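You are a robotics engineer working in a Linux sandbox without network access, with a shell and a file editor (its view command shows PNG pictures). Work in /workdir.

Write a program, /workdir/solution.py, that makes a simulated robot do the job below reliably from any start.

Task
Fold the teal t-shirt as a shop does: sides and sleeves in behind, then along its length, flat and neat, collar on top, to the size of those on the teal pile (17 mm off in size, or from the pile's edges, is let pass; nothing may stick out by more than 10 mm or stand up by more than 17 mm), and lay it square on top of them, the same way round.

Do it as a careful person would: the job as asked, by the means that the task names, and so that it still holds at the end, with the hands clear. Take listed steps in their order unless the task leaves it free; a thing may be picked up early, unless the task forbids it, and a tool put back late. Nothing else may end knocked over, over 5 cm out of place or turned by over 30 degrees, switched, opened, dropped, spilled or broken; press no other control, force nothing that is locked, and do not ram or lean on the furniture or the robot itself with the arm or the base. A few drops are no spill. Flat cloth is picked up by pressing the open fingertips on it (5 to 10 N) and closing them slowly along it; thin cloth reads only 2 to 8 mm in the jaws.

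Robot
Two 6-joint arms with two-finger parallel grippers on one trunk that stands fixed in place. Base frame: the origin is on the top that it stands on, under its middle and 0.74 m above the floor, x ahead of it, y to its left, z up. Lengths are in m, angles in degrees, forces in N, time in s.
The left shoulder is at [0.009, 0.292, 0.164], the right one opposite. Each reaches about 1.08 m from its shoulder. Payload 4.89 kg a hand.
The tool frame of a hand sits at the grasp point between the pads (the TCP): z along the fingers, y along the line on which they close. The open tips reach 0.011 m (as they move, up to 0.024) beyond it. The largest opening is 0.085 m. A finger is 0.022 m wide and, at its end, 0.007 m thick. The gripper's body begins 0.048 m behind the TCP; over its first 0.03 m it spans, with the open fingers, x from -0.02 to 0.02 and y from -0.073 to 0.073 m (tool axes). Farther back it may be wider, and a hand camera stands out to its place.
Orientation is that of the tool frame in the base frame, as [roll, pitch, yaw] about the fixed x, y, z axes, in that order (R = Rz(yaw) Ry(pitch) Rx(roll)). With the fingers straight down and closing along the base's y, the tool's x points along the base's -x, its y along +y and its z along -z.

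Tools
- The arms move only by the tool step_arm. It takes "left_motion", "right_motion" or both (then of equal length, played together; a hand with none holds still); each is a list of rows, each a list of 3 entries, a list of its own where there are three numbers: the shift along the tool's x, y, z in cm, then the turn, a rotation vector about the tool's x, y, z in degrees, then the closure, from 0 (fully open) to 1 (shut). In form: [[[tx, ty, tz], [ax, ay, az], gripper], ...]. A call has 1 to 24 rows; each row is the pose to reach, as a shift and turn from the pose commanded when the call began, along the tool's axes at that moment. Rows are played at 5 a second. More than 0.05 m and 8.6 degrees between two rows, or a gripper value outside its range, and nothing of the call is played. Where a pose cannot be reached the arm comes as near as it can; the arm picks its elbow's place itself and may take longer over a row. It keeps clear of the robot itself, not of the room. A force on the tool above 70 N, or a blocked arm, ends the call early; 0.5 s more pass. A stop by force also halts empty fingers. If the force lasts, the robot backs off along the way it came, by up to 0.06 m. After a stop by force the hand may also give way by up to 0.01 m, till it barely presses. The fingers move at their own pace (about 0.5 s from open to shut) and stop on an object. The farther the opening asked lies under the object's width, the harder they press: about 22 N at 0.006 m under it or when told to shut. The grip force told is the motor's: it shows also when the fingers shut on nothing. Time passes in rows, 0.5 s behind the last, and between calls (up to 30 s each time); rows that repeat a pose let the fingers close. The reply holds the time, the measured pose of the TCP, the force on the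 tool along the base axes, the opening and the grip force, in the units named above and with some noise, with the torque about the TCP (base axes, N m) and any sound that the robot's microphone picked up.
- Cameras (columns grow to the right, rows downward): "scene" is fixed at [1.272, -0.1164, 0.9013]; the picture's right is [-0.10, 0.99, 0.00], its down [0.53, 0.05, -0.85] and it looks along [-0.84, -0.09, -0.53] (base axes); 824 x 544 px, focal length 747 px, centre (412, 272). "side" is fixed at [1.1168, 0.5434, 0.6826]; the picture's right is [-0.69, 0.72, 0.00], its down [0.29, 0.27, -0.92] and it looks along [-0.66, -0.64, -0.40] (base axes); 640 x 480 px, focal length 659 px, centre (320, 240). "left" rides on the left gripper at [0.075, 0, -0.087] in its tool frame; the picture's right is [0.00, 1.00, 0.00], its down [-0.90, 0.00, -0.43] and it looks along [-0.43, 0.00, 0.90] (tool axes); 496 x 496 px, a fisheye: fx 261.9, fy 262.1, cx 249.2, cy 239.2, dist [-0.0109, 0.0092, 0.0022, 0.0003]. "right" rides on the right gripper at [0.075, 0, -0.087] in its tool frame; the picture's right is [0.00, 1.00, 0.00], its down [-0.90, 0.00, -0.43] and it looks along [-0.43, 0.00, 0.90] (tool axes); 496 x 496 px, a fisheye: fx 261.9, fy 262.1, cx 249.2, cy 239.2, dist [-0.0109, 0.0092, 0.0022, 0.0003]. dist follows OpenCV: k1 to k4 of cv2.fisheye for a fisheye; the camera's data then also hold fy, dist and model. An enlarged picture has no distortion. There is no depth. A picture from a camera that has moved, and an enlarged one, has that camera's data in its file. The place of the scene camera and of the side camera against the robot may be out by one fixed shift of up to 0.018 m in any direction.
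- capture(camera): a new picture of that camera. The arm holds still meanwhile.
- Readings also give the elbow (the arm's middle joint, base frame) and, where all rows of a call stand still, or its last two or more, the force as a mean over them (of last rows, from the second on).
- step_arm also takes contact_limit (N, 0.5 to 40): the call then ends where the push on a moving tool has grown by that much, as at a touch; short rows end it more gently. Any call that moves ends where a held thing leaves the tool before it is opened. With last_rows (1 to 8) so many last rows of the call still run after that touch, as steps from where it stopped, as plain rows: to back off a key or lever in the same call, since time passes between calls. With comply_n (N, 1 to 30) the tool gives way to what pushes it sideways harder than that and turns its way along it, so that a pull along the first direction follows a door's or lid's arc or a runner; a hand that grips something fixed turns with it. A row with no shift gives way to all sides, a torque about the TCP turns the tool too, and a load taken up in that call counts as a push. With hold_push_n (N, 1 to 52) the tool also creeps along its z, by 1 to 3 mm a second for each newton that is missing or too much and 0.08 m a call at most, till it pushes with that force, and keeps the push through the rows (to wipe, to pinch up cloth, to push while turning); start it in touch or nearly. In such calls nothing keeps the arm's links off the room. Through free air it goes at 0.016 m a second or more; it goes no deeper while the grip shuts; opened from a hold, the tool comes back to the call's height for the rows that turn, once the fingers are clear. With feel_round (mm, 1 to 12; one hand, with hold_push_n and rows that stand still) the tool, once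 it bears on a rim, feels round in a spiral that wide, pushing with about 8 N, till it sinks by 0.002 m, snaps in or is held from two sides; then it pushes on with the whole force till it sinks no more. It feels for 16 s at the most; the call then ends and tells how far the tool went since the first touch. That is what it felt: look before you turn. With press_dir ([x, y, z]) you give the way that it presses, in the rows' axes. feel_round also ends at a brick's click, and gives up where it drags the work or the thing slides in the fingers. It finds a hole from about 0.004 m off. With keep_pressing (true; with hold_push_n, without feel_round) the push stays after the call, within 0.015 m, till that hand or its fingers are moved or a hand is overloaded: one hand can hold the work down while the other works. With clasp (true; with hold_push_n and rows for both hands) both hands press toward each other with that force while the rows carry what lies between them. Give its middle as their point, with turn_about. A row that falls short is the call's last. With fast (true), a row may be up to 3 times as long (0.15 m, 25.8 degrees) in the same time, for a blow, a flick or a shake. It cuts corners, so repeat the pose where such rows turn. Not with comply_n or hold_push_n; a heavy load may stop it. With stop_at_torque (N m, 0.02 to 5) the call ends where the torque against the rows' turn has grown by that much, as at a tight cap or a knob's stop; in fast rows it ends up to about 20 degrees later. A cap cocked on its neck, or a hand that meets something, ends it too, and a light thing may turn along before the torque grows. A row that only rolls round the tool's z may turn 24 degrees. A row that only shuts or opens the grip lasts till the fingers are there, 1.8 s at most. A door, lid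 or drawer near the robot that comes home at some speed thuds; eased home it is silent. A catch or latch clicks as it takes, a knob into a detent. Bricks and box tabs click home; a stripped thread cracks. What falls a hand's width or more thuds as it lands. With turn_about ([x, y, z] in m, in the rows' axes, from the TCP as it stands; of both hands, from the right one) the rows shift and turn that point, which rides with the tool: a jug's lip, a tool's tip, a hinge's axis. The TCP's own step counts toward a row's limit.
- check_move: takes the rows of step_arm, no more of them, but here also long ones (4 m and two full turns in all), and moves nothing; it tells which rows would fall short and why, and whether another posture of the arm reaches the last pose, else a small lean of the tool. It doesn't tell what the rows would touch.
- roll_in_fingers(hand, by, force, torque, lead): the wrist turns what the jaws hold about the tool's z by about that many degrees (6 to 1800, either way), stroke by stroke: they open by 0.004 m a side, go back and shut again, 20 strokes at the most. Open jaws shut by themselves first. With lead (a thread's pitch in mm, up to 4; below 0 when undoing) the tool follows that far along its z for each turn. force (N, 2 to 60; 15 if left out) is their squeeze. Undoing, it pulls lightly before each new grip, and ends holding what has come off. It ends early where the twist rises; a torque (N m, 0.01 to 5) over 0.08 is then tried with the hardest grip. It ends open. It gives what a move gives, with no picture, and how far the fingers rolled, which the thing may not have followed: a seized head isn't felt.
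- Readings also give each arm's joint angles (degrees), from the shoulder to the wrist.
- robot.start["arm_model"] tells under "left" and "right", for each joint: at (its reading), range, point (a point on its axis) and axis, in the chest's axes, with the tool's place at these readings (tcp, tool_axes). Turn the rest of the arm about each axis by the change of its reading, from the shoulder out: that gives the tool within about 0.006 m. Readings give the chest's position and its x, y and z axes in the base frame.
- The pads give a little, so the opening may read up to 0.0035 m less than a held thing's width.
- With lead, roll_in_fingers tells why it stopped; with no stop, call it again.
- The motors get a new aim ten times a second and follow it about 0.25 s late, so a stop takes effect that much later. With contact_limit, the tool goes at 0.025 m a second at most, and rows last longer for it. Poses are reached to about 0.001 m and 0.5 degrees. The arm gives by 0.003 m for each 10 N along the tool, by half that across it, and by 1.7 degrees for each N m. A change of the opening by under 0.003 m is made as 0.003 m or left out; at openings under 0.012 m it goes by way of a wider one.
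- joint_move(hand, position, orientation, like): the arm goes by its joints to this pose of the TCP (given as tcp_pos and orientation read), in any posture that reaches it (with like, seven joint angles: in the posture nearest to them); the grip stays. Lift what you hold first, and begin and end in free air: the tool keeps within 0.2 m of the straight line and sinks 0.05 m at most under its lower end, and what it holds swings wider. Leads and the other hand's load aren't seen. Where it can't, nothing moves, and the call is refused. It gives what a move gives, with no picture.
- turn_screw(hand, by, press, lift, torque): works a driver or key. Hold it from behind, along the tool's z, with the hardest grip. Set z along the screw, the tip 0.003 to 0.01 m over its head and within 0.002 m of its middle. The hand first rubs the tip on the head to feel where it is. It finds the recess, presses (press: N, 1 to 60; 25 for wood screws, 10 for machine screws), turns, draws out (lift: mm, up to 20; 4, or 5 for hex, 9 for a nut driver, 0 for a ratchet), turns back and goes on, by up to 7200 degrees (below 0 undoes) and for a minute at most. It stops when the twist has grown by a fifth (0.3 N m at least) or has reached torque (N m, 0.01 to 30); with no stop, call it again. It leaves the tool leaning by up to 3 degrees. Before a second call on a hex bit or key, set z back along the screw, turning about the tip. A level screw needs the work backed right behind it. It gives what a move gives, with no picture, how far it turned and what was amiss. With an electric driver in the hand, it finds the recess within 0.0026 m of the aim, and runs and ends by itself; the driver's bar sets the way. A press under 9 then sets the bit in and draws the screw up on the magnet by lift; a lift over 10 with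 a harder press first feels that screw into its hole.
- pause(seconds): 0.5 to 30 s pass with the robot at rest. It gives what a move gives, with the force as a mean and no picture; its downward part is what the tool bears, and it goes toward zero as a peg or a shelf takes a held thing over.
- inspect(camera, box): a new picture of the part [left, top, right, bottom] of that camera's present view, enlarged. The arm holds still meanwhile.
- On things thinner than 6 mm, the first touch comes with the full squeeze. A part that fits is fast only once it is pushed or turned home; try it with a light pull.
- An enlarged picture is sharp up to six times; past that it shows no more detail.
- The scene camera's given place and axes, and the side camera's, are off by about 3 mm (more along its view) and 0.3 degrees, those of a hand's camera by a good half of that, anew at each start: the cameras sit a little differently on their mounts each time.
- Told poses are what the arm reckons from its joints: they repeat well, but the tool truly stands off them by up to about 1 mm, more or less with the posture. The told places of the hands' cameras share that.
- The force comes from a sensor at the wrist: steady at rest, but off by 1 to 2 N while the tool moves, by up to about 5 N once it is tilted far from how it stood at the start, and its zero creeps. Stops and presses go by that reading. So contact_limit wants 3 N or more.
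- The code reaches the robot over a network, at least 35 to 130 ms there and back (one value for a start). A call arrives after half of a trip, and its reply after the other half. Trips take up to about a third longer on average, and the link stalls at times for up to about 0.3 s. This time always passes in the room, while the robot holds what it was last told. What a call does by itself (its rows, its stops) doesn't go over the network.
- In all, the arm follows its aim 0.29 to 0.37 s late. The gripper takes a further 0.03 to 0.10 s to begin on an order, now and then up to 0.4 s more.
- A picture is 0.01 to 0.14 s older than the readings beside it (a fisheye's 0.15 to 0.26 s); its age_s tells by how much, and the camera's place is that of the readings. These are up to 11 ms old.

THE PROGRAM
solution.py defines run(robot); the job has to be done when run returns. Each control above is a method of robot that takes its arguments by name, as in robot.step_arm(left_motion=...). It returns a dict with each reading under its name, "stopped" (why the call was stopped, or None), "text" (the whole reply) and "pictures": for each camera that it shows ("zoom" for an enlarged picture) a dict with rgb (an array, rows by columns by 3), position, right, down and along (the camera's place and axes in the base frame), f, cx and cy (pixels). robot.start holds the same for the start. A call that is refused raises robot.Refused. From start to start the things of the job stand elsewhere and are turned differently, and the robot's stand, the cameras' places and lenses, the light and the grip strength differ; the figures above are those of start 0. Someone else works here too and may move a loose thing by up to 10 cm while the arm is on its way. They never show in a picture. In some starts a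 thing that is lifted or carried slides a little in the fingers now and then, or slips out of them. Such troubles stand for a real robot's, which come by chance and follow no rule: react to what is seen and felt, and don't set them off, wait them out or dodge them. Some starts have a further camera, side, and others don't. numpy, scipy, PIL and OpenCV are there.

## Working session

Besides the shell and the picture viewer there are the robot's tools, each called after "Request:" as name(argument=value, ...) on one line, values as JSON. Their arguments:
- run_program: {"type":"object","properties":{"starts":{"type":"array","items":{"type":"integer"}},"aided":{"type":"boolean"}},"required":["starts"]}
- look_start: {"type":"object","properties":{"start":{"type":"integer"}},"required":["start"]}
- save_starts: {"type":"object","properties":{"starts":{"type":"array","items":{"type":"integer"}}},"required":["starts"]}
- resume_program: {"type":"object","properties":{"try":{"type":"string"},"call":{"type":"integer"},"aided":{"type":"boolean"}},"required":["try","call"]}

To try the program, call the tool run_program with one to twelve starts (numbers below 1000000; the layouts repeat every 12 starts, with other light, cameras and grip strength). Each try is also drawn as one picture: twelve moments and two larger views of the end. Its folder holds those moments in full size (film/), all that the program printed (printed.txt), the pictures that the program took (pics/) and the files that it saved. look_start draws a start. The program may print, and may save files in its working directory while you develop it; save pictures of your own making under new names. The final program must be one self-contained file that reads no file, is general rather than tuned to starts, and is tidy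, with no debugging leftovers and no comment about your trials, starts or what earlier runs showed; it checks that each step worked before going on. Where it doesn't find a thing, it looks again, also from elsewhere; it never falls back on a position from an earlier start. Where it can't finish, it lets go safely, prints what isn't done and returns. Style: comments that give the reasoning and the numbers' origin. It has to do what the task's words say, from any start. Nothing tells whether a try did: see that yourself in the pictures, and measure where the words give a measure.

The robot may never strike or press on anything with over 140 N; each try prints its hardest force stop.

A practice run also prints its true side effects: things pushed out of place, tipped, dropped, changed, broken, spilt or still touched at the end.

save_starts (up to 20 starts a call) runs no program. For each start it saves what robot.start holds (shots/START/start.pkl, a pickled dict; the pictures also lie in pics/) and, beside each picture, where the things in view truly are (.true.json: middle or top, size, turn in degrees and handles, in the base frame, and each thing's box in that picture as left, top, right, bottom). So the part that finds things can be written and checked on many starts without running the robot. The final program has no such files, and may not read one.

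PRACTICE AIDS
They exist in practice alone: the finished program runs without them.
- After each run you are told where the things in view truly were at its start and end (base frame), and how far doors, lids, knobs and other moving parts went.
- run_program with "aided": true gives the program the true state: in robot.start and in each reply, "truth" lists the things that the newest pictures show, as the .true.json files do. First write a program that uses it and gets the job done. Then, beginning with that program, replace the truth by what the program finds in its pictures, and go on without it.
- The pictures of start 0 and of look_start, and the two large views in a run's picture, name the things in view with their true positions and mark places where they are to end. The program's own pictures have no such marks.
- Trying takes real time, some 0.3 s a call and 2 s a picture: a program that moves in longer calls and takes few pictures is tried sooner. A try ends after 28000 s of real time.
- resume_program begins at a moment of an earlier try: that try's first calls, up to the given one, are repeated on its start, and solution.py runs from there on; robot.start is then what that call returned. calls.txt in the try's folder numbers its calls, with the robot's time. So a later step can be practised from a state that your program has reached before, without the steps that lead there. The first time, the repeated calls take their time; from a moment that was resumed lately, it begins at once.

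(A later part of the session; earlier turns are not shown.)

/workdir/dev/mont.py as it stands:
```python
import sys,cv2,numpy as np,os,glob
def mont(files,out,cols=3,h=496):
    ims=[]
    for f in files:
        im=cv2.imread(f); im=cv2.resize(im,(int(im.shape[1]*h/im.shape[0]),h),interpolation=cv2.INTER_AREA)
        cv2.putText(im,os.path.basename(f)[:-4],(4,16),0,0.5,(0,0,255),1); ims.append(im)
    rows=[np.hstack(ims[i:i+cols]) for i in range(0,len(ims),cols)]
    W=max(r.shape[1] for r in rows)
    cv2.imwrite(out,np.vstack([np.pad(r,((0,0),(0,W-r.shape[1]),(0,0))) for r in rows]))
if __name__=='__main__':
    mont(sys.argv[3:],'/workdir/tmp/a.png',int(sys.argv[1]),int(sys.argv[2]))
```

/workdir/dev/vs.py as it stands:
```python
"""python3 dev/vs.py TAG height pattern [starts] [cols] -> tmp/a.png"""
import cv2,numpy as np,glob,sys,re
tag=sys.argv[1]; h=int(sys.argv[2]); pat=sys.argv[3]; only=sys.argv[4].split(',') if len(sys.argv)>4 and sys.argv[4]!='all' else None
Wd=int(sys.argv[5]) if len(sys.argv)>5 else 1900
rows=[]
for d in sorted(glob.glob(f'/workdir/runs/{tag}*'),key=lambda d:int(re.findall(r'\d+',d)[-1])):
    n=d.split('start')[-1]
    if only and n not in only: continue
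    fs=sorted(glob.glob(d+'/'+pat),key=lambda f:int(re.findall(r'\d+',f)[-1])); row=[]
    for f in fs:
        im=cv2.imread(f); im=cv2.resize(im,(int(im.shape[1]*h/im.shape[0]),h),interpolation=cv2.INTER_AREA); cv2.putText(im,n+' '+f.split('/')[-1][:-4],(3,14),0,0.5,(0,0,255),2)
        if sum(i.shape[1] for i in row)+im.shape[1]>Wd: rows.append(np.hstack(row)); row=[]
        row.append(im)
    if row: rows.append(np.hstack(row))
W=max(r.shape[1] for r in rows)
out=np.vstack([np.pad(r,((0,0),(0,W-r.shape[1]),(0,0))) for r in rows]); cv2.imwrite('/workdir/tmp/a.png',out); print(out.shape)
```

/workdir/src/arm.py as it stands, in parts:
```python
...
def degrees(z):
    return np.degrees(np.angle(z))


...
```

```bash
cd /workdir && python3 dev/vs.py 031 380 '[sv][0-9]*.jpg' all 1600; grep -v '  step' runs/031_start0/log.txt | grep -v TRUTH | cut -c1-220 | sed -z 's/\n   top/ top/g'
```

```text
(1140, 1530, 3)
EDGES placed 0.498-0.282j 178.0 sides -100/94 -99/94 -95/100 -94/104 -89/101 ends 7/216 5/225 0/222 0/223 -1/222
FINAL top 0.081 corners (-0.105+0.092j -0.099-0.101j 0.106-0.084j 0.108+0.086j) own (0.071+0.035j 0.066-0.036j 0.039-0.030j -0.001+0.007j) pile moved -0.004-0.003j
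pat -0.085+0.030j 2.800 top (0.079)
pat -0.085-0.030j 1.800 top (0.079)
pat -0.030+0.030j 2.800 top (0.075)
pat -0.030-0.030j 1.600 top (0.075)
pat 0.025+0.030j 2.500 top (0.074)
pat 0.025-0.030j 1.800 top (0.073)
pat 0.075+0.030j 1.300 top (0.073)
pat 0.075-0.030j 1.800 top (0.073)
EDGES placed 0.498-0.282j 178.0 sides -103/92 -100/95 -95/100 -94/105 -90/101 ends 6/221 3/226 0/223 -1/224 -1/225
FINAL top 0.073 corners (-0.113+0.086j -0.102-0.101j 0.110-0.081j 0.110+0.090j) own (0.072+0.036j 0.066-0.036j 0.040-0.030j -0.000+0.007j) pile moved -0.004-0.003j
pat -0.100+0.040j 4.200 top (0.073)
pat -0.100+0.000j 7.200 top (0.073)
pat -0.100-0.040j 5.600 top (0.074)
pat -0.055+0.040j 3.700 top (0.073)
pat -0.055+0.000j 7.900 top (0.073)
pat -0.055-0.040j 5.500 top (0.073)
pat 0.000+0.040j 6.100 top (0.073)
pat 0.000+0.000j 9.900 top (0.072)
pat 0.000-0.040j 5.700 top (0.073)
pat 0.050+0.040j 3.900 top (0.073)
pat 0.050+0.000j 7.400 top (0.072)
pat 0.050-0.040j 4.200 top (0.072)
EDGES placed 0.498-0.282j 178.0 sides -103/92 -99/95 -96/101 -95/102 -91/102 ends 6/223 3/226 0/223 -1/222 -1/225
FINAL top 0.072 corners (-0.113+0.086j -0.102-0.101j 0.112-0.081j 0.110+0.090j) own (0.072+0.036j 0.062-0.035j 0.040-0.030j -0.000+0.007j) pile moved -0.004-0.003j
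```

View /workdir/tmp/a.png

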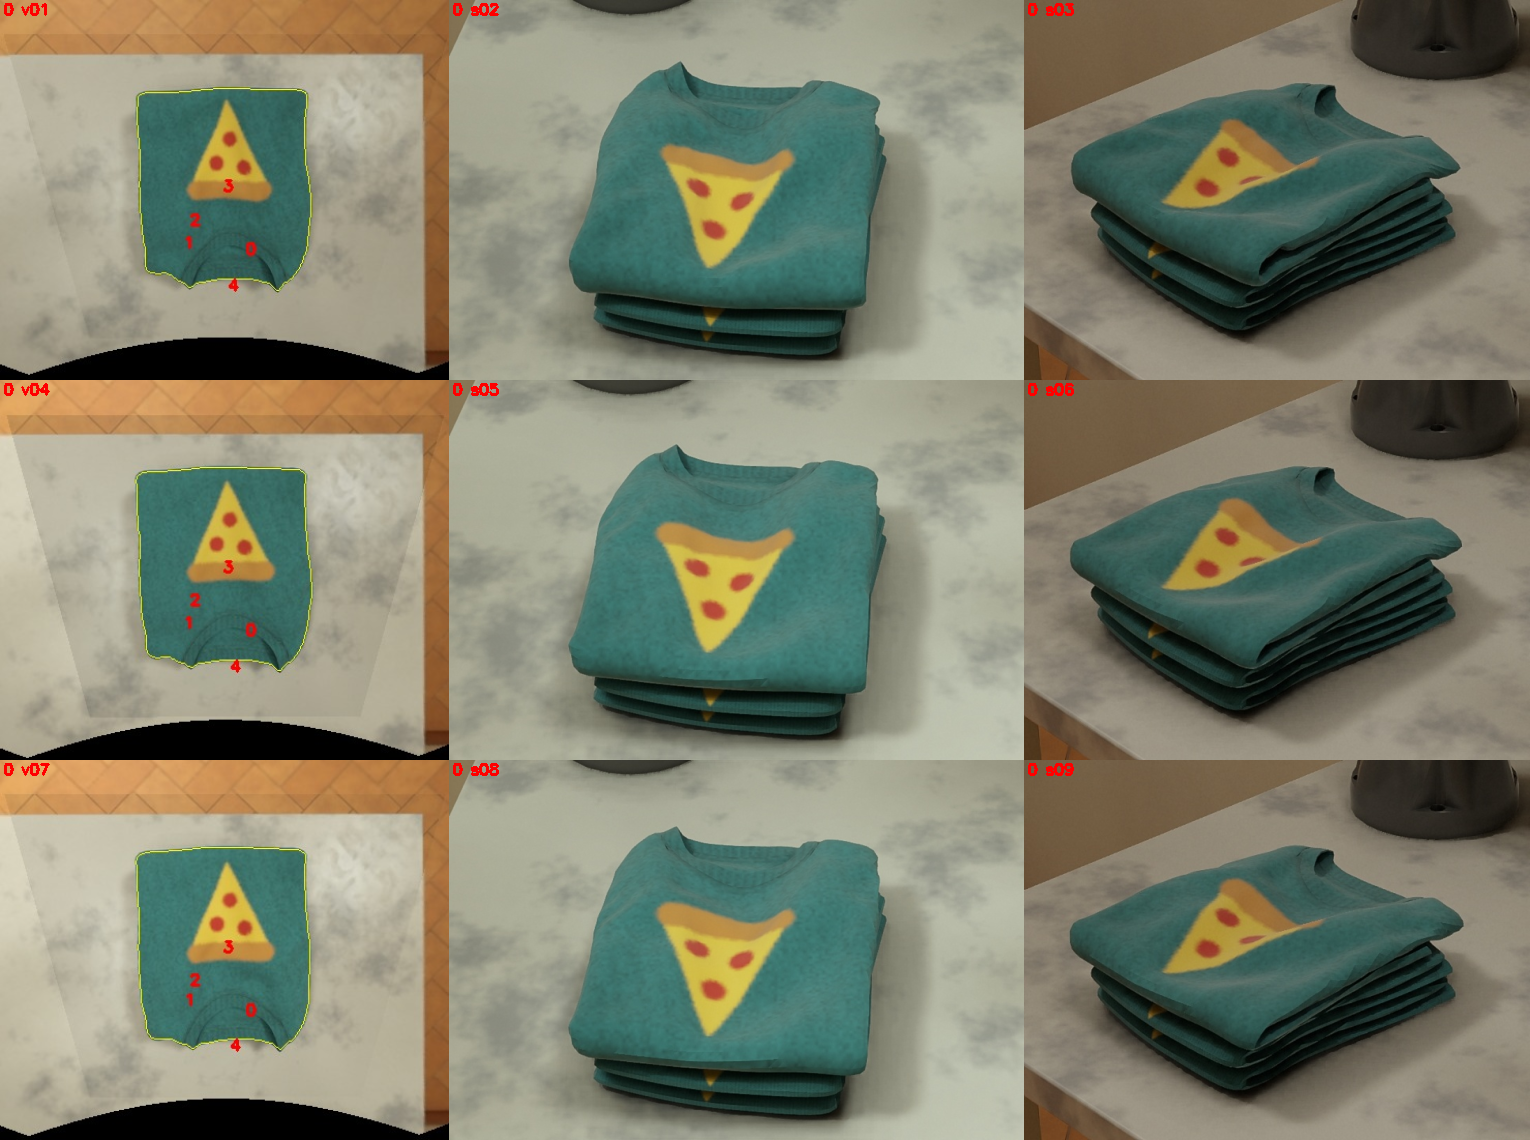

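```bash
cd /workdir && python3 dev/vs.py 022 270 'v[0-9]*.jpg' 1,3,7 1900; grep -E '^(lie|diagonal|TROUBLE|length)' runs/022_start{1,3,7}/log.txt | sed 's/runs.022_start//;s/.log.txt//' | cut -c1-200
```

```text
(2160, 1640, 3)
1:lie 0.149 141.0 False False ((0.000 0.000) (0.000 0.000) (0.631 0.000)) 0.213
1:diagonal None (0.695 0.663 0.991 0.987) True
1:diagonal left (0.892 0.497 0.777 0.514) False
1:lie 0.838 3.081 True False ((0.728 0.859) (0.999 0.998) (0.000 0.000)) 0.972
1:lie 0.853 2.156 True False ((0.662 0.858) (0.996 0.999) (0.000 0.000)) 0.986
1:lie 0.891 3.343 True False ((0.646 0.928) (0.995 0.998) (0.000 0.000)) 0.988
1:TROUBLE the shirt did not come to lie flat
3:lie 0.150 97.5 False False ((0.000 0.000) (0.000 0.000) (0.619 0.388)) 0.216
3:diagonal None (0.661 0.632 0.972 0.961) True
3:diagonal left (0.853 0.484 0.696 0.483) False
3:lie 0.821 5.451 True False ((0.485 0.844) (0.999 0.972) (0.000 0.000)) 0.941
3:lie 0.823 6.242 True False ((0.576 0.828) (0.999 0.993) (0.000 0.000)) 0.952
3:lie 0.806 5.346 True False ((0.000 0.856) (0.999 0.971) (0.000 0.000)) 0.939
3:diagonal right (0.469 0.750 0.486 0.779) False
3:TROUBLE the shirt did not come to lie flat
7:lie 0.126 -178.1 False False ((0.000 0.000) (0.000 0.000) (0.000 0.669)) 0.214
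7:diagonal None (0.938 0.491 0.756 0.506) False
7:lie 0.931 0.156 True False ((0.939 0.860) (0.999 0.998) (0.000 0.895)) 1.011
7:lie 0.955 0.996 True False ((0.910 0.863) (0.999 0.999) (0.000 0.931)) 1.026
7:lie 0.947 0.211 True False ((0.917 0.855) (0.999 0.999) (0.000 0.907)) 1.021
7:TROUBLE the shirt did not come to lie flat
```

View /workdir/tmp/a.png

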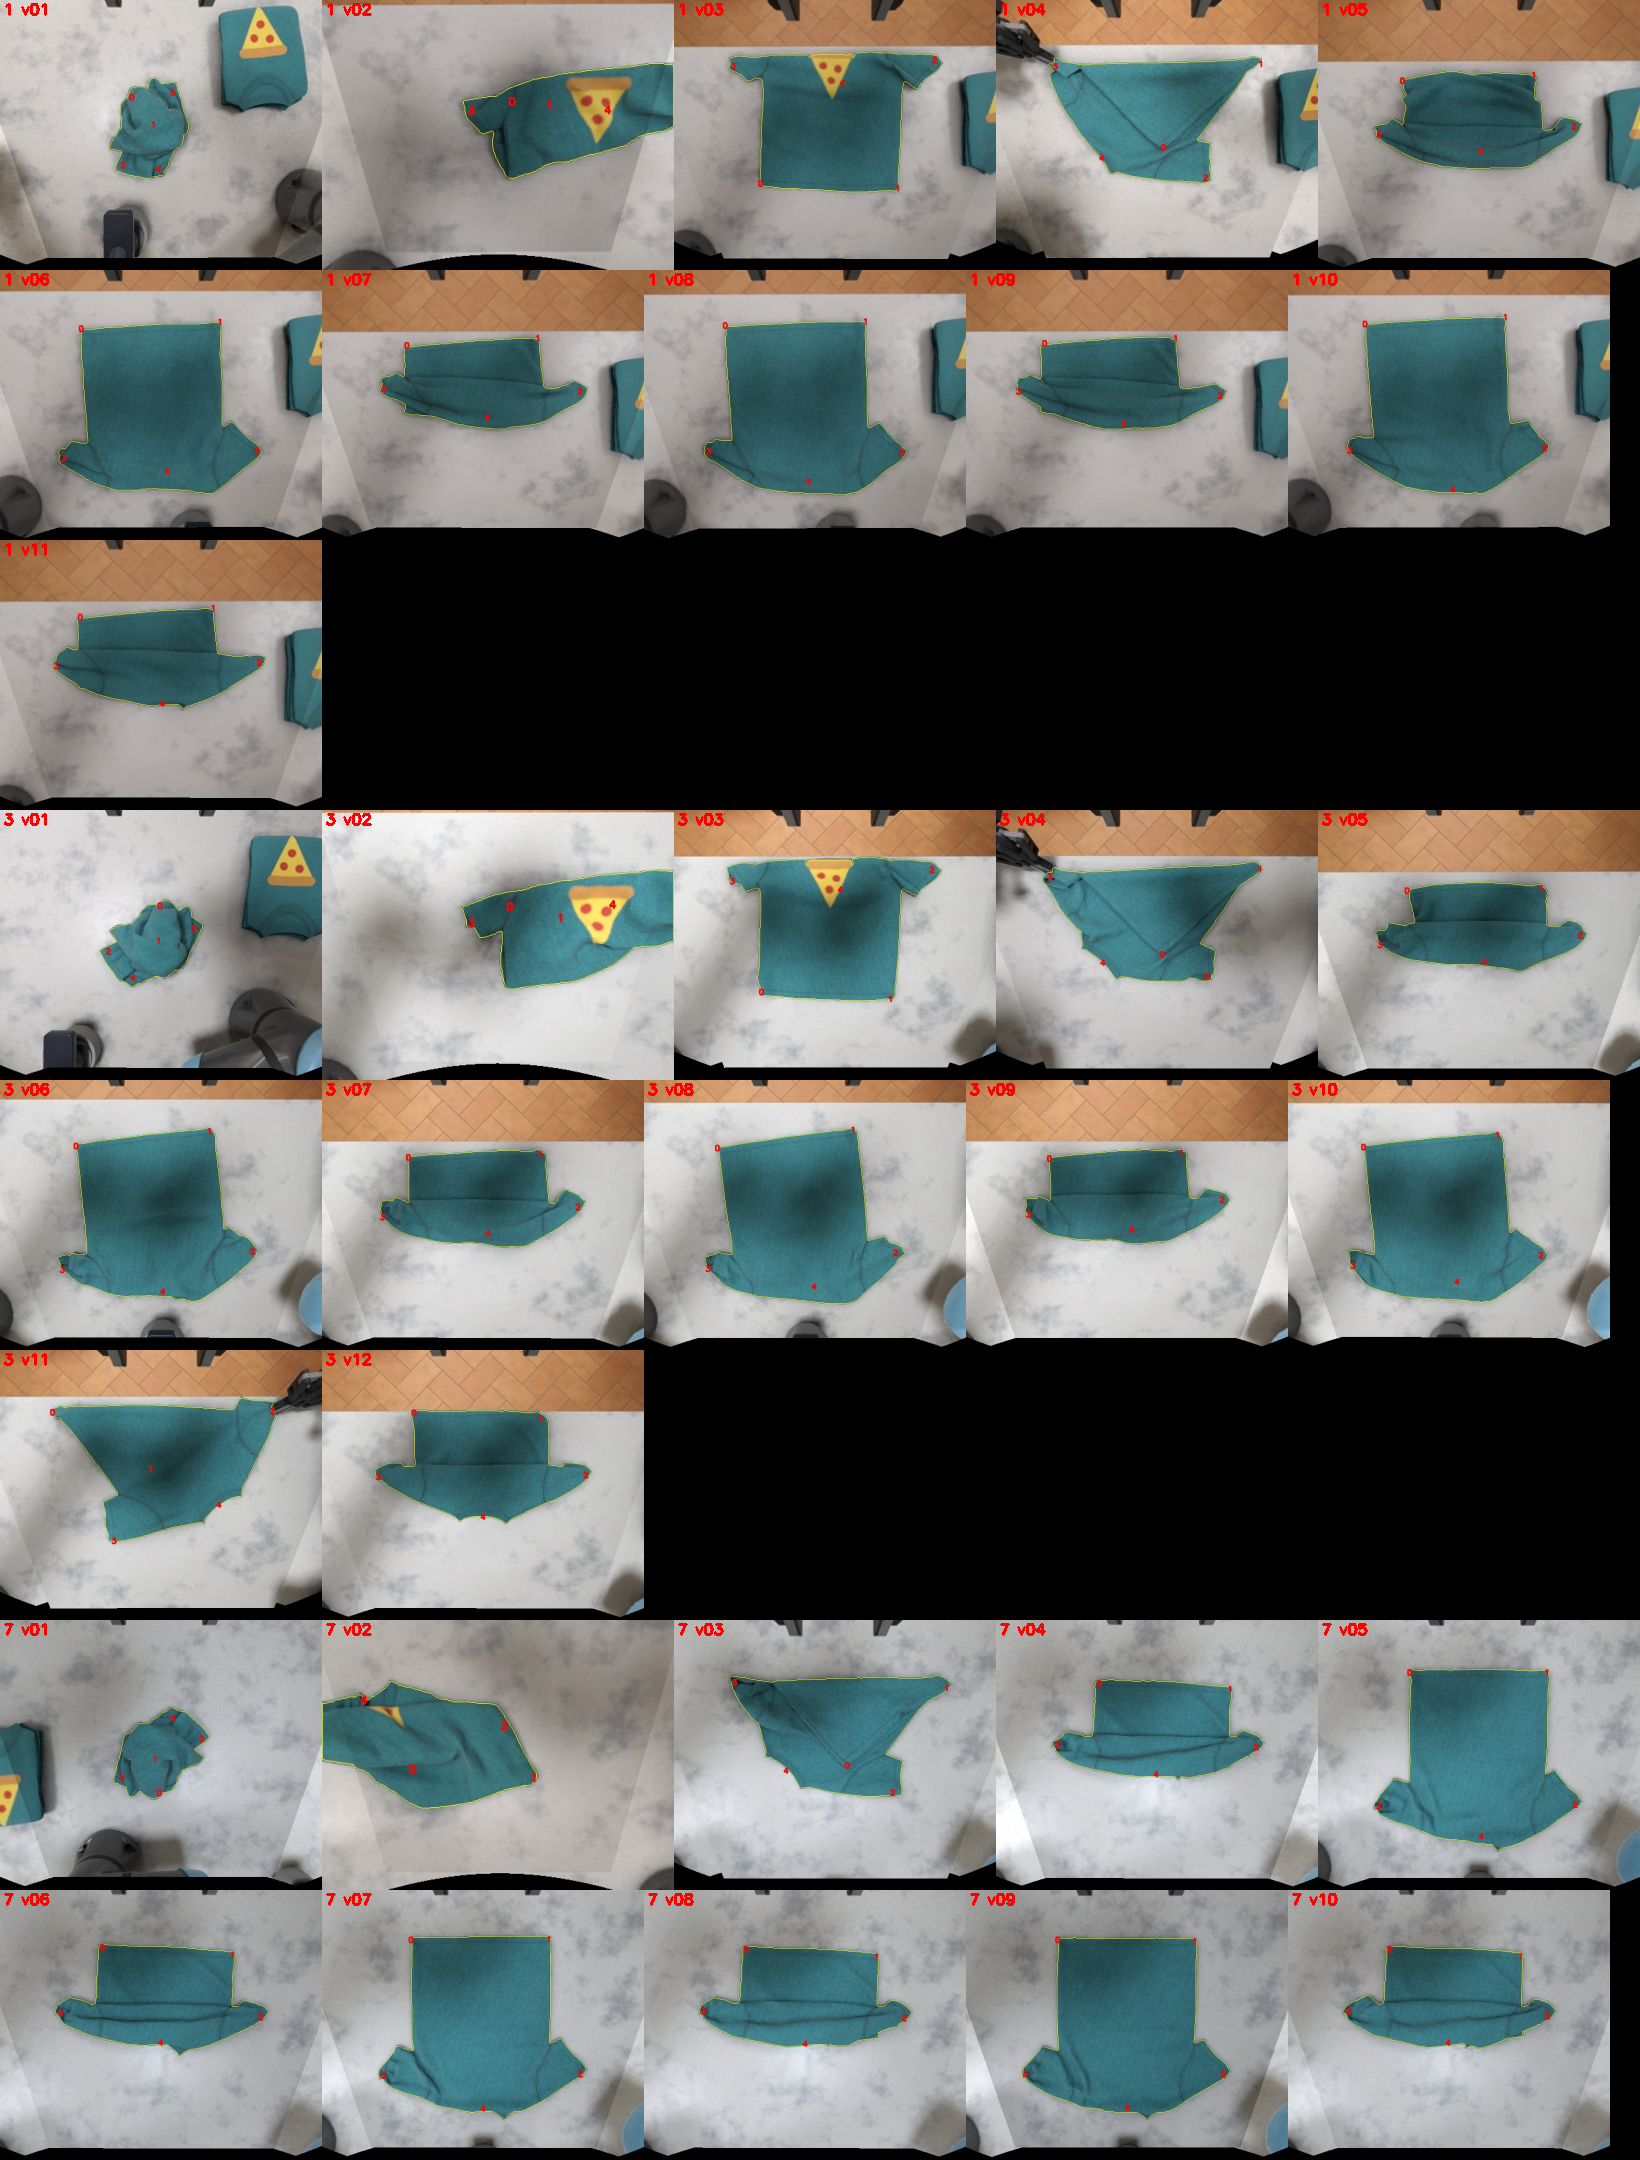

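```bash
cd /workdir && python3 dev/vs.py 022 270 'v[0-9]*.jpg' 2,4,10 1900; grep -E '^(lie|diagonal|TROUBLE|length|taut)' runs/022_start{2,4,10}/log.txt | sed 's/runs.022_start//;s/.log.txt//' | cut -c1-200
```

```text
(3240, 1700, 3)
2:lie 0.151 101.8 False False ((0.000 0.000) (0.000 0.000) (0.629 0.367)) 0.216
2:taut 0.439 3.400
2:taut 0.432 2.400
2:taut 0.497 2.600
2:diagonal None (0.686 0.653 0.996 0.949) True
2:taut 0.500 2.100
2:diagonal left (0.902 0.509 0.731 0.526) False
2:taut 0.498 3.500
2:lie 0.251 17.6 False False ((0.000 0.659) (0.000 0.000) (0.000 0.975)) 0.501
2:taut 0.505 5.000
2:diagonal None (0.709 0.712 0.998 1.000) False
2:taut 0.520 3.100
2:diagonal right (0.478 0.843 0.490 0.768) False
2:taut 0.493 3.100
2:lie 0.950 4.047 True False ((0.869 0.982) (0.906 0.981) (0.935 0.966)) 0.991
2:length 0.389 0.496+0.015j
2:taut 0.513 5.400
2:lie 0.944 1.077 True False ((0.917 0.927) (0.999 0.955) (0.930 0.971)) 1.057
2:length 0.421 0.532+0.017j
2:TROUBLE the pile is not to be seen
4:lie 0.125 120.8 False False ((0.000 0.000) (0.000 0.000) (0.000 0.442)) 0.212
4:taut 0.507 5.300
4:diagonal None (0.678 0.664 0.959 0.987) False
4:taut 0.500 2.900
4:diagonal right (0.486 0.897 0.502 0.759) True
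4:taut 0.446 2.700
4:diagonal right (0.682 0.677 0.975 0.992) False
4:taut 0.540 4.000
4:diagonal right (0.482 0.963 0.489 0.746) False
4:taut 0.476 2.300
4:lie 0.436 0.859 False False ((0.638 0.460) (0.000 0.000) (0.000 0.000)) 0.540
4:taut 0.490 2.600
4:diagonal None (0.715 0.722 0.997 0.999) False
4:taut 0.520 2.600
4:diagonal right (0.474 0.811 0.481 0.723) False
4:taut 0.500 4.000
4:lie 0.332 -4.497 False False ((0.653 0.518) (0.000 0.000) (0.980 0.912)) 0.574
4:taut 0.491 3.100
4:diagonal None (0.690 0.692 0.992 0.933) False
4:taut 0.500 2.300
4:diagonal left (0.855 0.472 0.739 0.487) False
4:taut 0.494 2.500
4:lie 0.897 5.606 True False ((0.489 0.868) (1.000 0.997) (0.973 0.991)) 0.993
4:taut 0.497 4.300
4:TROUBLE the shirt did not come to lie flat
10:lie 0.144 139.2 False False ((0.000 0.000) (0.000 0.000) (0.485 0.000)) 0.212
10:taut 0.500 4.900
10:diagonal None (0.657 0.704 0.912 0.998) True
10:taut 0.500 2.600
10:diagonal right (0.479 0.815 0.485 0.748) False
10:taut 0.500 3.400
10:lie 0.359 0.858 False False ((0.579 0.469) (0.000 0.000) (0.876 0.926)) 0.539
10:taut 0.493 2.700
10:diagonal None (0.669 0.715 0.980 0.999) False
10:taut 0.520 2.900
10:diagonal right (0.475 0.850 0.476 0.705) False
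10:taut 0.496 4.200
10:lie 0.898 3.078 True False ((0.853 0.727) (0.999 0.857) (0.974 0.965)) 1.024
10:length 0.415 0.509+0.121j
```

View /workdir/tmp/a.png

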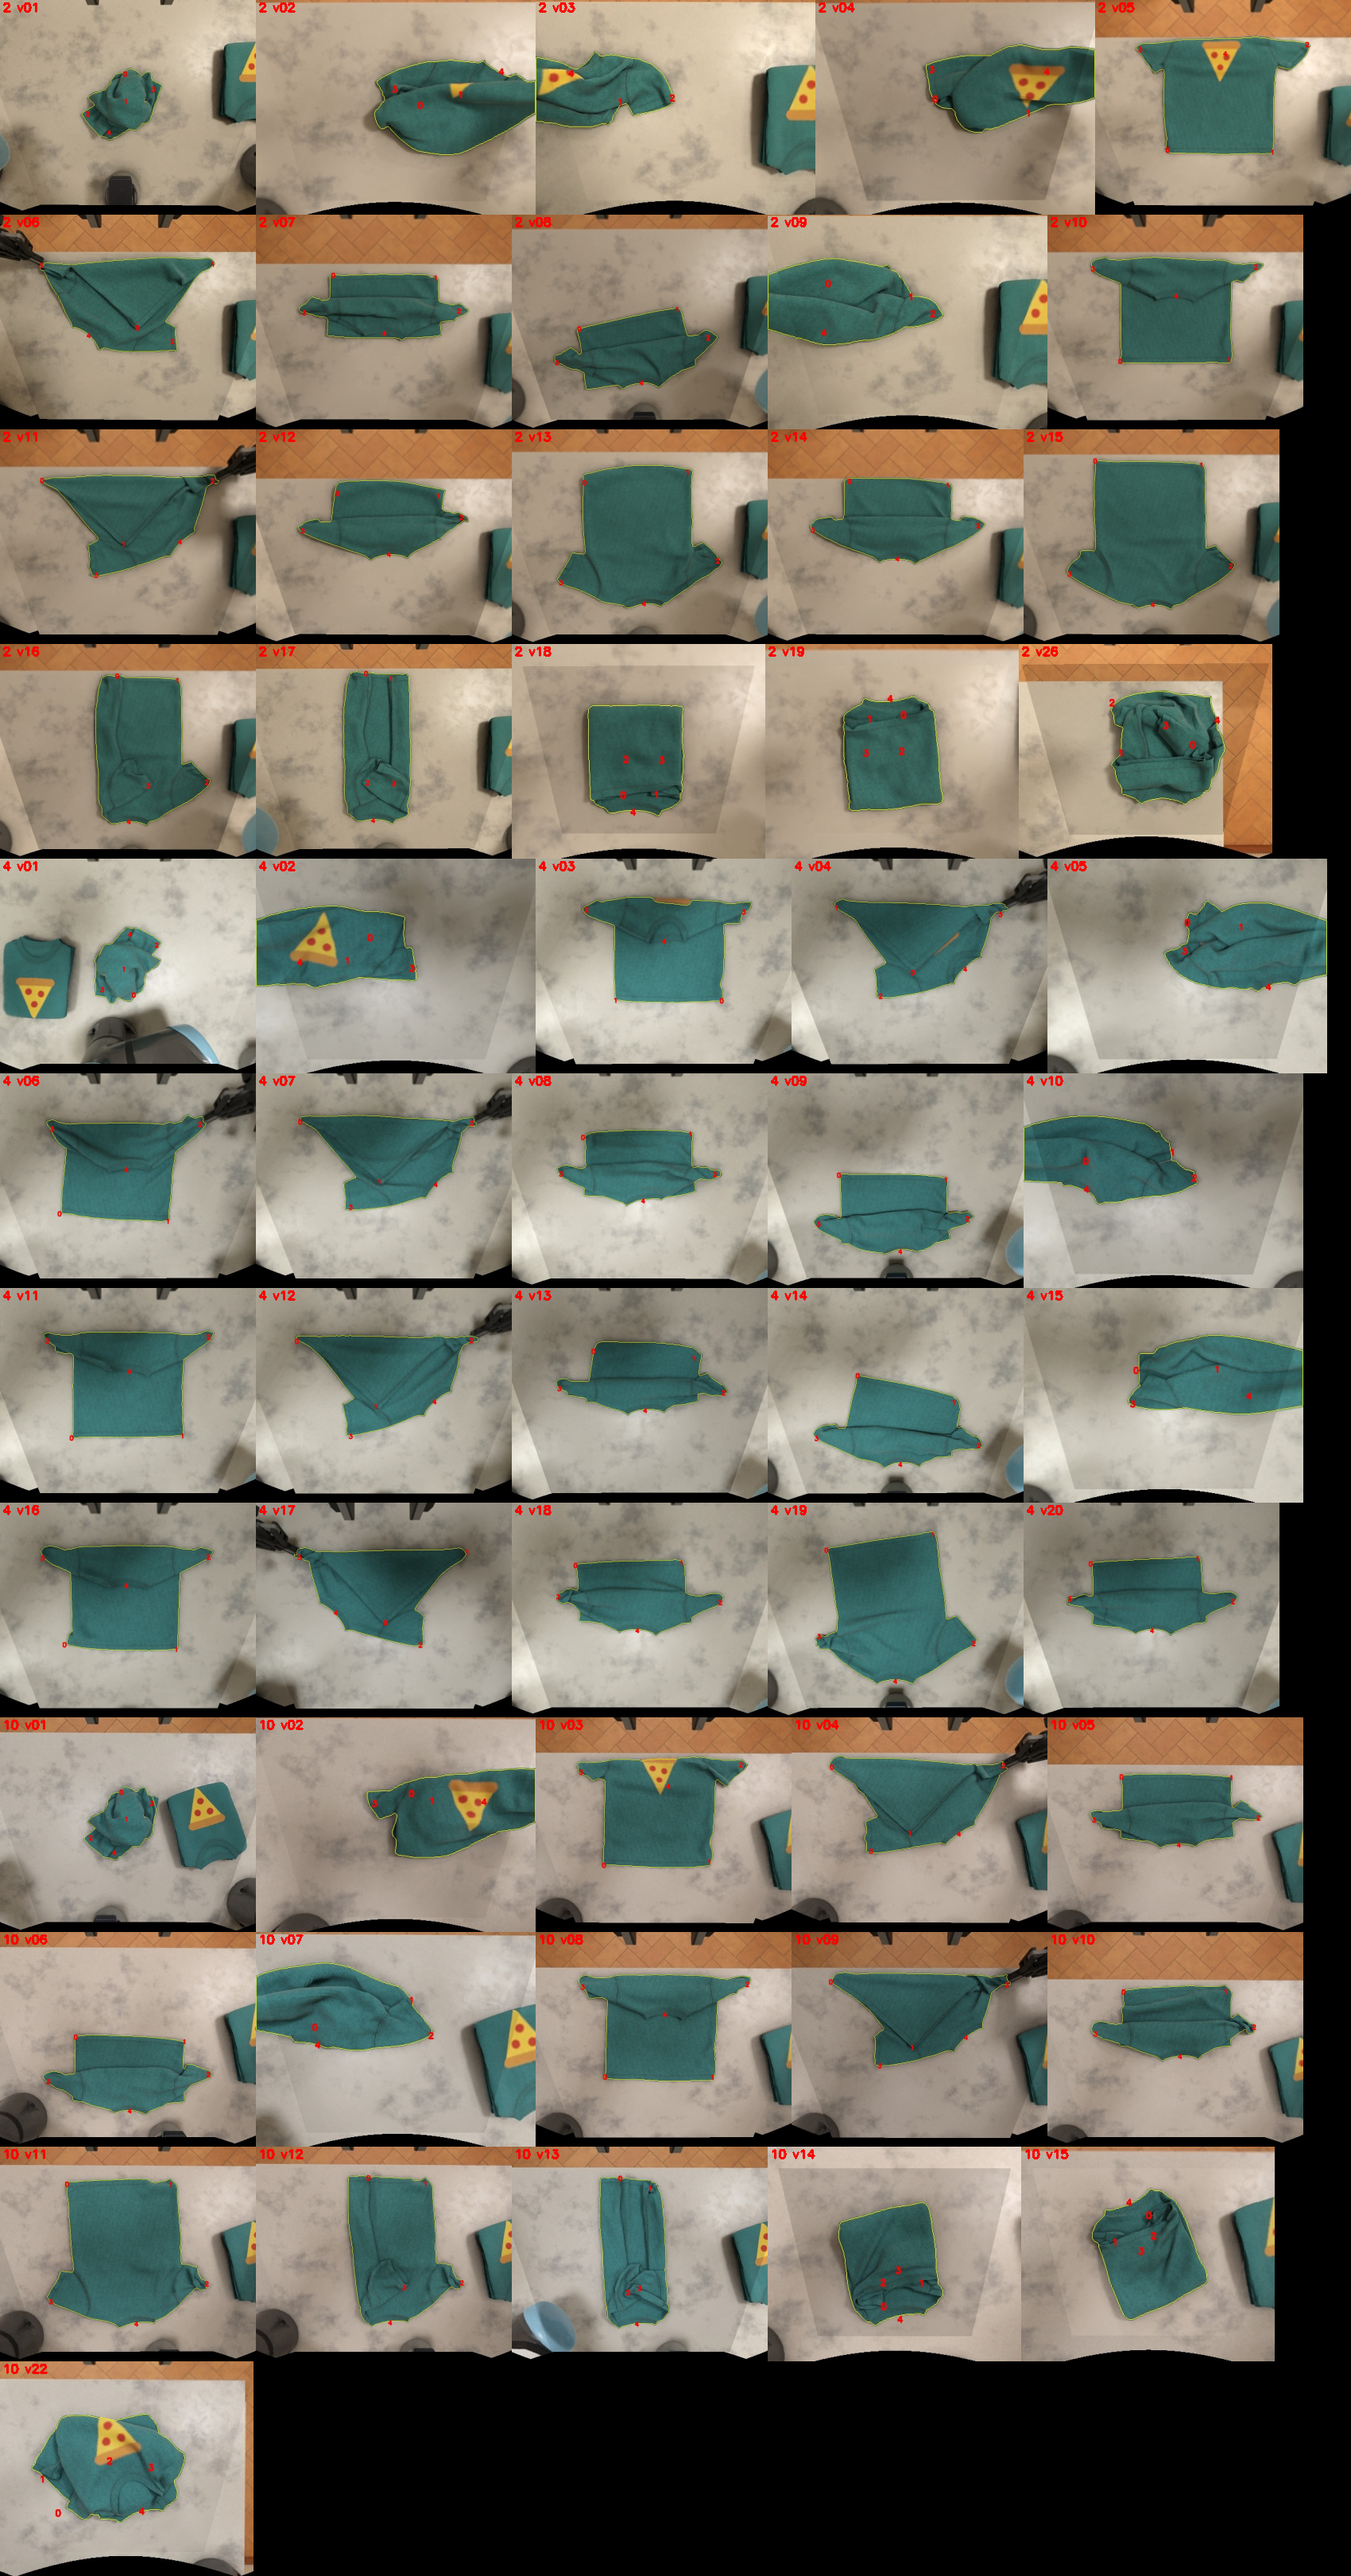

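```bash
cd /workdir && grep -E '^(EDGES side|EDGES refit|strip)' runs/022_start{0,2,5,6,8,9,10,11}/log.txt | sed 's/runs.022_start//;s/.log.txt//;s/ends.*//' | cut -c1-170; python3 dev/vs.py 022 330 'v0[6-9].jpg' 0,5,8,9 1900 >/dev/null
```

```text
0:EDGES side 0.514+0.100j -177.3 sides -80/167 -83/165 -86/162 -87/161 -88/160 -89/159 -88/204 -87/236 -89/212 -86/145 
0:EDGES refit 0.512+0.090j -178.7 sides -90/157 -92/155 -94/155 -94/154 -94/154 -94/153 -92/206 -90/240 -91/197 -87/135 
0:EDGES side 0.512+0.090j -178.7 sides -112/70 -115/72 -117/74 -118/74 -118/74 -120/72 -120/72 -121/72 -122/69 -122/65 
0:EDGES refit 0.517+0.110j -179.8 sides -92/90 -94/93 -95/95 -96/97 -95/98 -96/96 -95/97 -95/97 -96/96 -95/93 
0:strip 0.729 0.017 0.442 0.195
2:EDGES side 0.532+0.017j -177.8 sides -76/158 -83/160 -89/158 -91/158 -91/156 -90/155 -88/194 -89/234 -90/205 -82/134 
2:EDGES refit 0.528+0.008j -179.1 sides -85/152 -91/152 -96/152 -97/152 -96/152 -94/151 -91/199 -91/233 -91/192 -82/121 
2:EDGES side 0.528+0.008j -179.1 sides -105/75 -110/76 -115/75 -115/76 -116/76 -115/76 -114/74 -115/75 -116/72 -108/66 
2:EDGES refit 0.534+0.024j 179.8 sides -88/90 -92/93 -96/93 -97/94 -96/95 -96/95 -93/94 -93/96 -94/95 -85/89 
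2:strip 0.746 0.015 0.439 0.195
5:EDGES side 0.500+0.021j -174.7 sides -85/157 -90/156 -94/158 -94/158 -93/156 -91/154 -87/206 -88/241 -88/194 -80/133 
5:EDGES refit 0.500+0.018j -174.7 sides -88/154 -93/153 -96/155 -97/155 -95/154 -94/151 -89/203 -91/238 -91/192 -83/132 
5:EDGES side 0.500+0.018j -174.7 sides -93/84 -100/89 -103/91 -105/90 -105/89 -106/88 -105/85 -107/83 -109/80 -101/74 
5:EDGES refit 0.507+0.021j -176.7 sides -90/87 -93/93 -97/96 -98/97 -95/98 -96/98 -93/95 -94/96 -95/94 -88/90 
5:strip 0.759 0.017 0.437 0.198
6:EDGES side 0.498+0.113j -177.4 sides -84/153 -87/153 -90/153 -93/153 -94/153 -92/156 -90/206 -92/236 -85/204 -82/126 
6:EDGES refit 0.501+0.108j -178.1 sides -89/148 -91/148 -94/149 -97/149 -97/150 -96/153 -93/204 -94/234 -88/202 -84/127 
6:EDGES side 0.501+0.108j -178.1 sides -116/71 -116/71 -118/73 -119/71 -119/69 -119/64 -118/66 -122/68 -118/66 -116/62 
6:EDGES refit 0.499+0.130j -179.1 sides -94/92 -94/94 -94/96 -95/95 -94/93 -94/89 -92/92 -95/95 -91/93 -88/90 
6:strip 0.873 0.012 0.430 0.193
8:EDGES side 0.522+0.026j 179.3 sides -79/159 -81/159 -82/160 -84/160 -87/160 -87/161 -86/201 -89/224 -89/179 -89/127 
8:EDGES refit 0.520+0.012j 177.2 sides -92/146 -92/148 -92/150 -93/152 -94/153 -93/156 -90/202 -91/220 -91/171 -89/119 
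8:EDGES side 0.520+0.012j 177.2 sides -110/79 -110/81 -111/81 -114/80 -116/77 -118/71 -118/71 -119/73 -121/71 -119/69 
8:EDGES refit 0.518+0.026j 175.2 sides -96/94 -95/97 -94/98 -96/97 -96/96 -97/90 -95/94 -95/98 -95/97 -92/96 
8:strip 0.815 0.016 0.430 0.197
9:EDGES side 0.530-0.151j -176.5 sides -79/164 -85/162 -88/161 -90/160 -92/159 -93/157 -91/198 -90/224 -89/238 -90/167 
9:EDGES refit 0.526-0.160j -178.1 sides -87/156 -92/154 -95/155 -95/155 -96/154 -95/156 -93/203 -90/234 -88/223 -88/151 
9:EDGES side 0.526-0.160j -178.1 sides -91/88 -97/91 -100/93 -100/94 -100/94 -100/93 -99/94 -100/96 -98/96 -91/98 
9:EDGES refit 0.531-0.157j -178.0 sides -88/90 -93/93 -97/96 -97/97 -97/96 -98/95 -97/96 -98/97 -97/97 -90/99 
9:strip 0.709 0.021 0.445 0.200
10:EDGES side 0.509+0.121j -173.6 sides -83/158 -87/159 -90/157 -90/156 -88/154 -90/149 -90/190 -90/201 -89/166 -85/112 
10:EDGES refit 0.514+0.114j -174.7 sides -89/150 -93/152 -95/152 -96/151 -93/150 -93/146 -93/185 -92/199 -91/167 -86/115 
10:EDGES side 0.514+0.114j -174.7 sides -97/69 -102/77 -106/78 -108/77 -107/76 -108/74 -110/69 -111/69 -111/68 -110/69 
10:EDGES refit 0.510+0.123j -176.9 sides -87/81 -90/89 -92/91 -93/92 -90/91 -91/91 -90/89 -90/89 -89/90 -86/91 
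10:strip 0.800 0.019 0.436 0.187
11:EDGES side 0.534+0.052j -176.2 sides -68/180 -69/179 -69/179 -70/178 -69/178 -66/172 -66/205 -66/226 -67/172 -61/127 
11:EDGES refit 0.531+0.028j -175.9 sides -93/156 -93/154 -93/154 -95/154 -93/153 -91/145 -91/186 -92/194 -92/140 -85/96 
11:EDGES side 0.531+0.028j -175.9 sides -96/89 -96/94 -93/96 -95/98 -94/100 -93/98 -92/93 -94/92 -95/93 -88/92 
11:EDGES refit 0.532+0.028j -175.9 sides -96/89 -96/94 -93/96 -95/98 -94/100 -93/98 -92/94 -94/91 -95/93 -89/92 
11:strip 0.827 0.015 0.440 0.198
```

View /workdir/tmp/a.png

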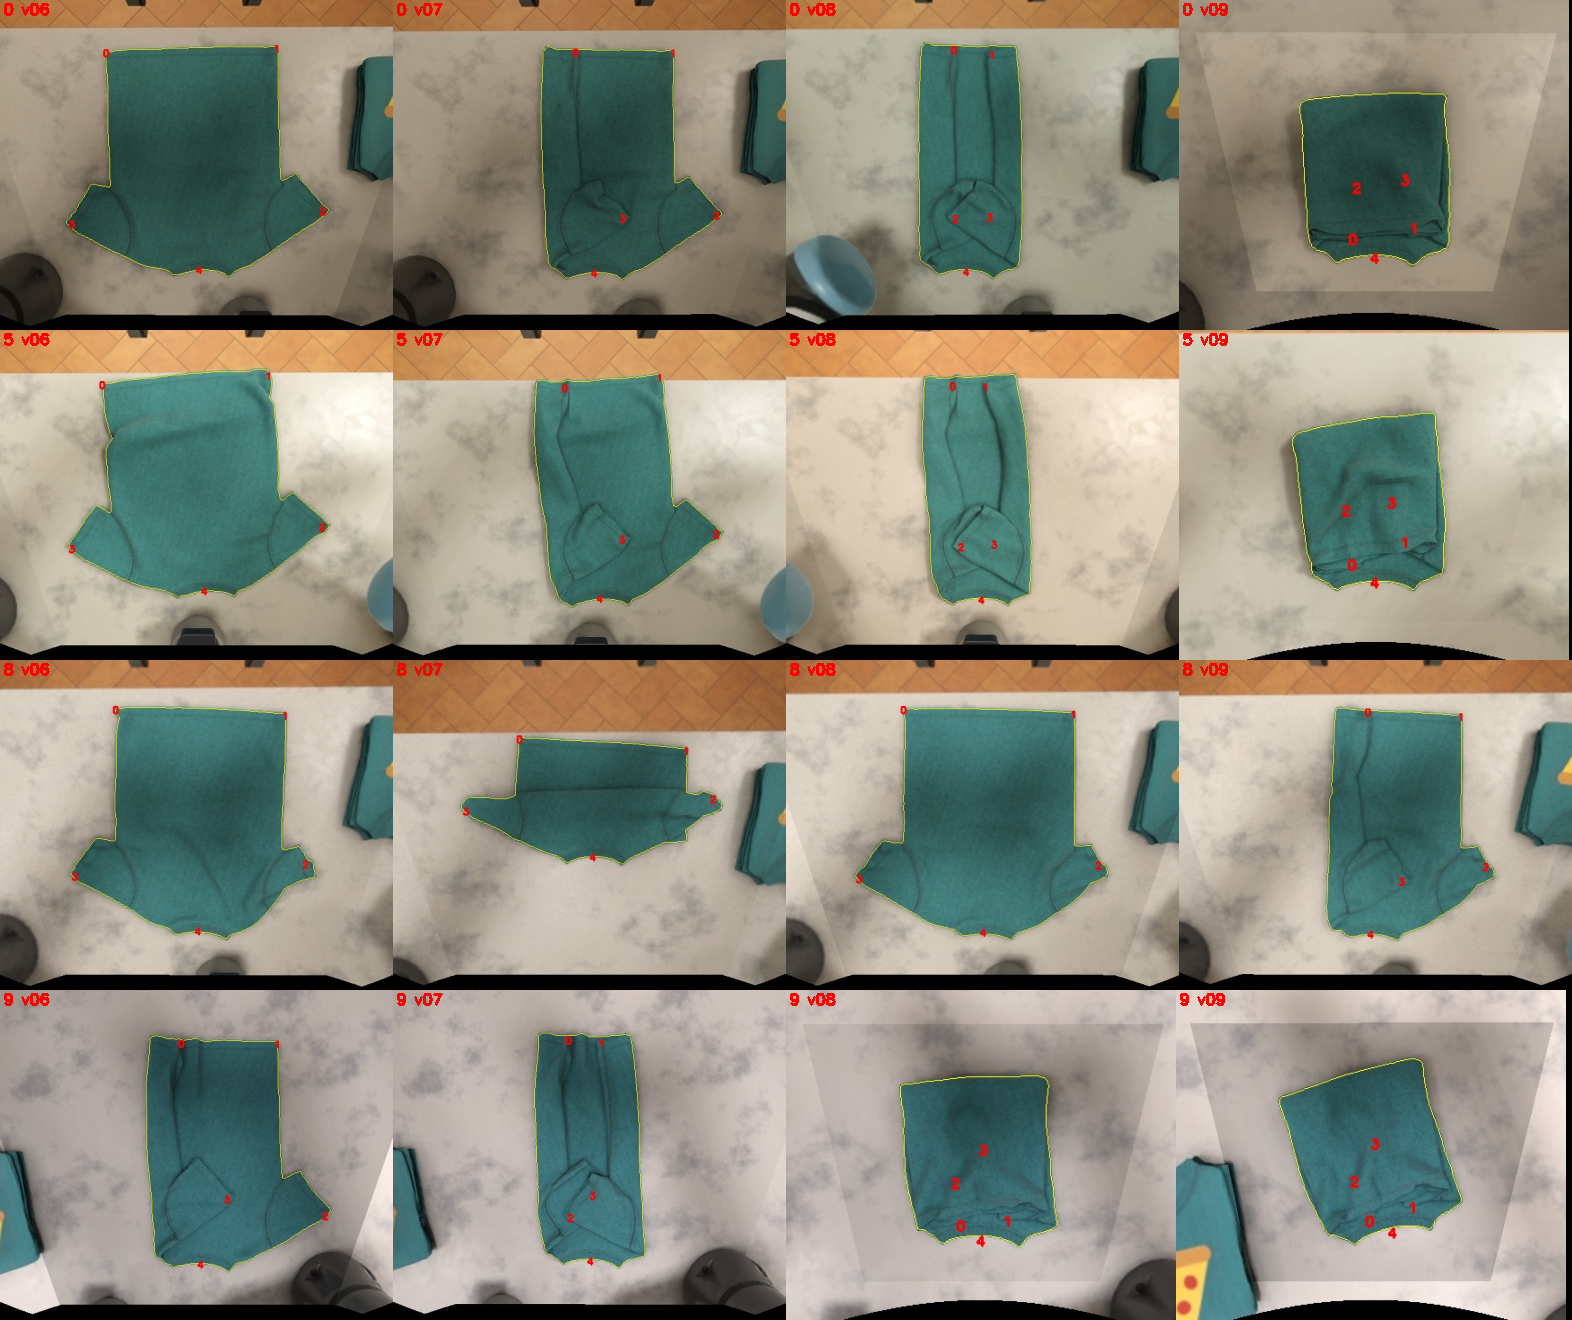

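```bash
cd /workdir && for s in 0 1 2 3 4 5 6 7 8 9 10 11; do echo -n "$s: "; grep -E '^(pinched|lie|side|diagonal|EDGES packet)' runs/022_start$s/log.txt | sed -E 's/^pinched //; s/^lie.*/|LIE|/; s/^side.*/|S|/; s/^diagonal.*/|D|/; s/^EDGES.*/|P|/; s/\((left|right) 0\.0+([0-9]+) [-0-9.]+\)/\2/g; s/\((left|right) 0\.000 [-0-9.]+\)/0/g' | tr -d '\n' | cut -c1-260; echo; done
python3 - <<'EOF'
import numpy as np
def sim(path,L,p0,d0):
    piv=p0+d0*L  # d0: from grip towards hem
    for a,b in zip(path[:-1],path[1:]):
        for t in np.linspace(0,1,60):
            g=a+(b-a)*t; piv=g+(piv-g)/abs(piv-g)*L
    return (g-piv)/abs(g-piv),g
p0=0.132+0.112j; c=0.367+0.11j
path=[c+0.235*np.exp(1j*np.radians(a)) for a in np.linspace(180,90,7)]+[0.367+0.465j]
for L in(0.235,0.26,0.28,0.3,0.32):
    d,g=sim(path,L,p0,1); print(L,np.degrees(np.angle(d)),g-0.385*d)
EOF
```

```text
0: |LIE|(3)(3)|D|(0 3)(0)(3)|D|(3)(3 3)|LIE||S|(2 4)|S|(4 2)(4 3)|P||P|(0 2)(3)

1: |LIE|(2)(4)|D|(3 3)|D|(3)(3 3)|LIE|(4 3)(3 4)|LIE|(4 3)(3 3)|LIE|(3 3)(3 3)

2: |LIE|(2)(2)(3)(3)|D|(2 2)|D|(2)(3 2)|LIE|(2)(2)|D|(2 2)|D|(2)(2 3)|LIE|(2 3)(2 2)|LIE||S|(2 3)|S|(4 2)(3 3)|P||P|(3 4)

3: |LIE|(2)(2)|D|(2 2)|D|(4)(3 3)|LIE|(2 2)(2 3)|LIE|(2 3)(2 4)|LIE|(2 2)|D|(2)(2 4)

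4: |LIE|(3)(2)|D|(4 2)|D|(3)(4)|D|(2)|D|(3)(5 6)|LIE|(3)(3)|D|(2 3)|D|(3)(3 5)|LIE|(3)(2)|D|(3 2)|D|(3)(3 3)|LIE|(3 2)(3 4)

5: |LIE|(2)(2)|D|(3 3)|D|(2)(2 4)|LIE||S|(3 3)|S|(2 3)(3 3)|P||P|(0 0)(5 4)

6: |LIE|(3)(2)|D|(0 2)(2)|D|(2)(3 3)|LIE|(3 3)(2 2)|LIE||S|(2 3)|S|(3 3)(4 3)|P||P|(6 4)

7: |LIE|(2)(3)|D|(4 3)(5 5)|LIE|(3 2)(4 3)|LIE|(3 2)(3 4)|LIE|(4 2)(2 4)

8: |LIE|(2)(3)|D|(2 3)|D|(3)(2 3)|LIE|(3 4)(2 0)(2)|LIE||S|(3 3)|S|(2 2)(5 4)|P||P|(4 4)

9: |LIE|(3)(3)|D|(3 2)(3 5)|LIE||S|(2 3)|S|(2 2)(4 4)|P||P|(4 7)

10: |LIE|(2)(2)|D|(0 2)(0)(2)|D|(3)(4 4)|LIE|(2)(2)|D|(0 3)(2)|D|(2)(4 5)|LIE||S|(2 4)|S|(2 4)(5 2)|P||P|(2 0)(2)

11: |LIE|(2)(3)|D|(2 3)|D|(2)(1 4)(3)|LIE||S|(2 2)|S|(3 2)(4 4)|P||P|(3 4)

0.235 90.6034551412335 (0.37105485248681225+0.08002135361645035j)
0.26 96.26572640845853 (0.4090187910267846+0.08229982858555263j)
0.28 100.6056824471538 (0.4378588013565595+0.08657691630885989j)
0.3 104.72325297183257 (0.4648479349964422+0.09264159521110304j)
0.32 108.59484489522626 (0.48976650305813285+0.10009811493104415j)
```

```bash
cd /workdir && python3 dev/mont.py 4 320 $(for s in 0 1 2 3 4 5 6 7 8 9 10 11; do ls shots/$s/pics/000_scene.png; done)
```

```text
(no output)
```

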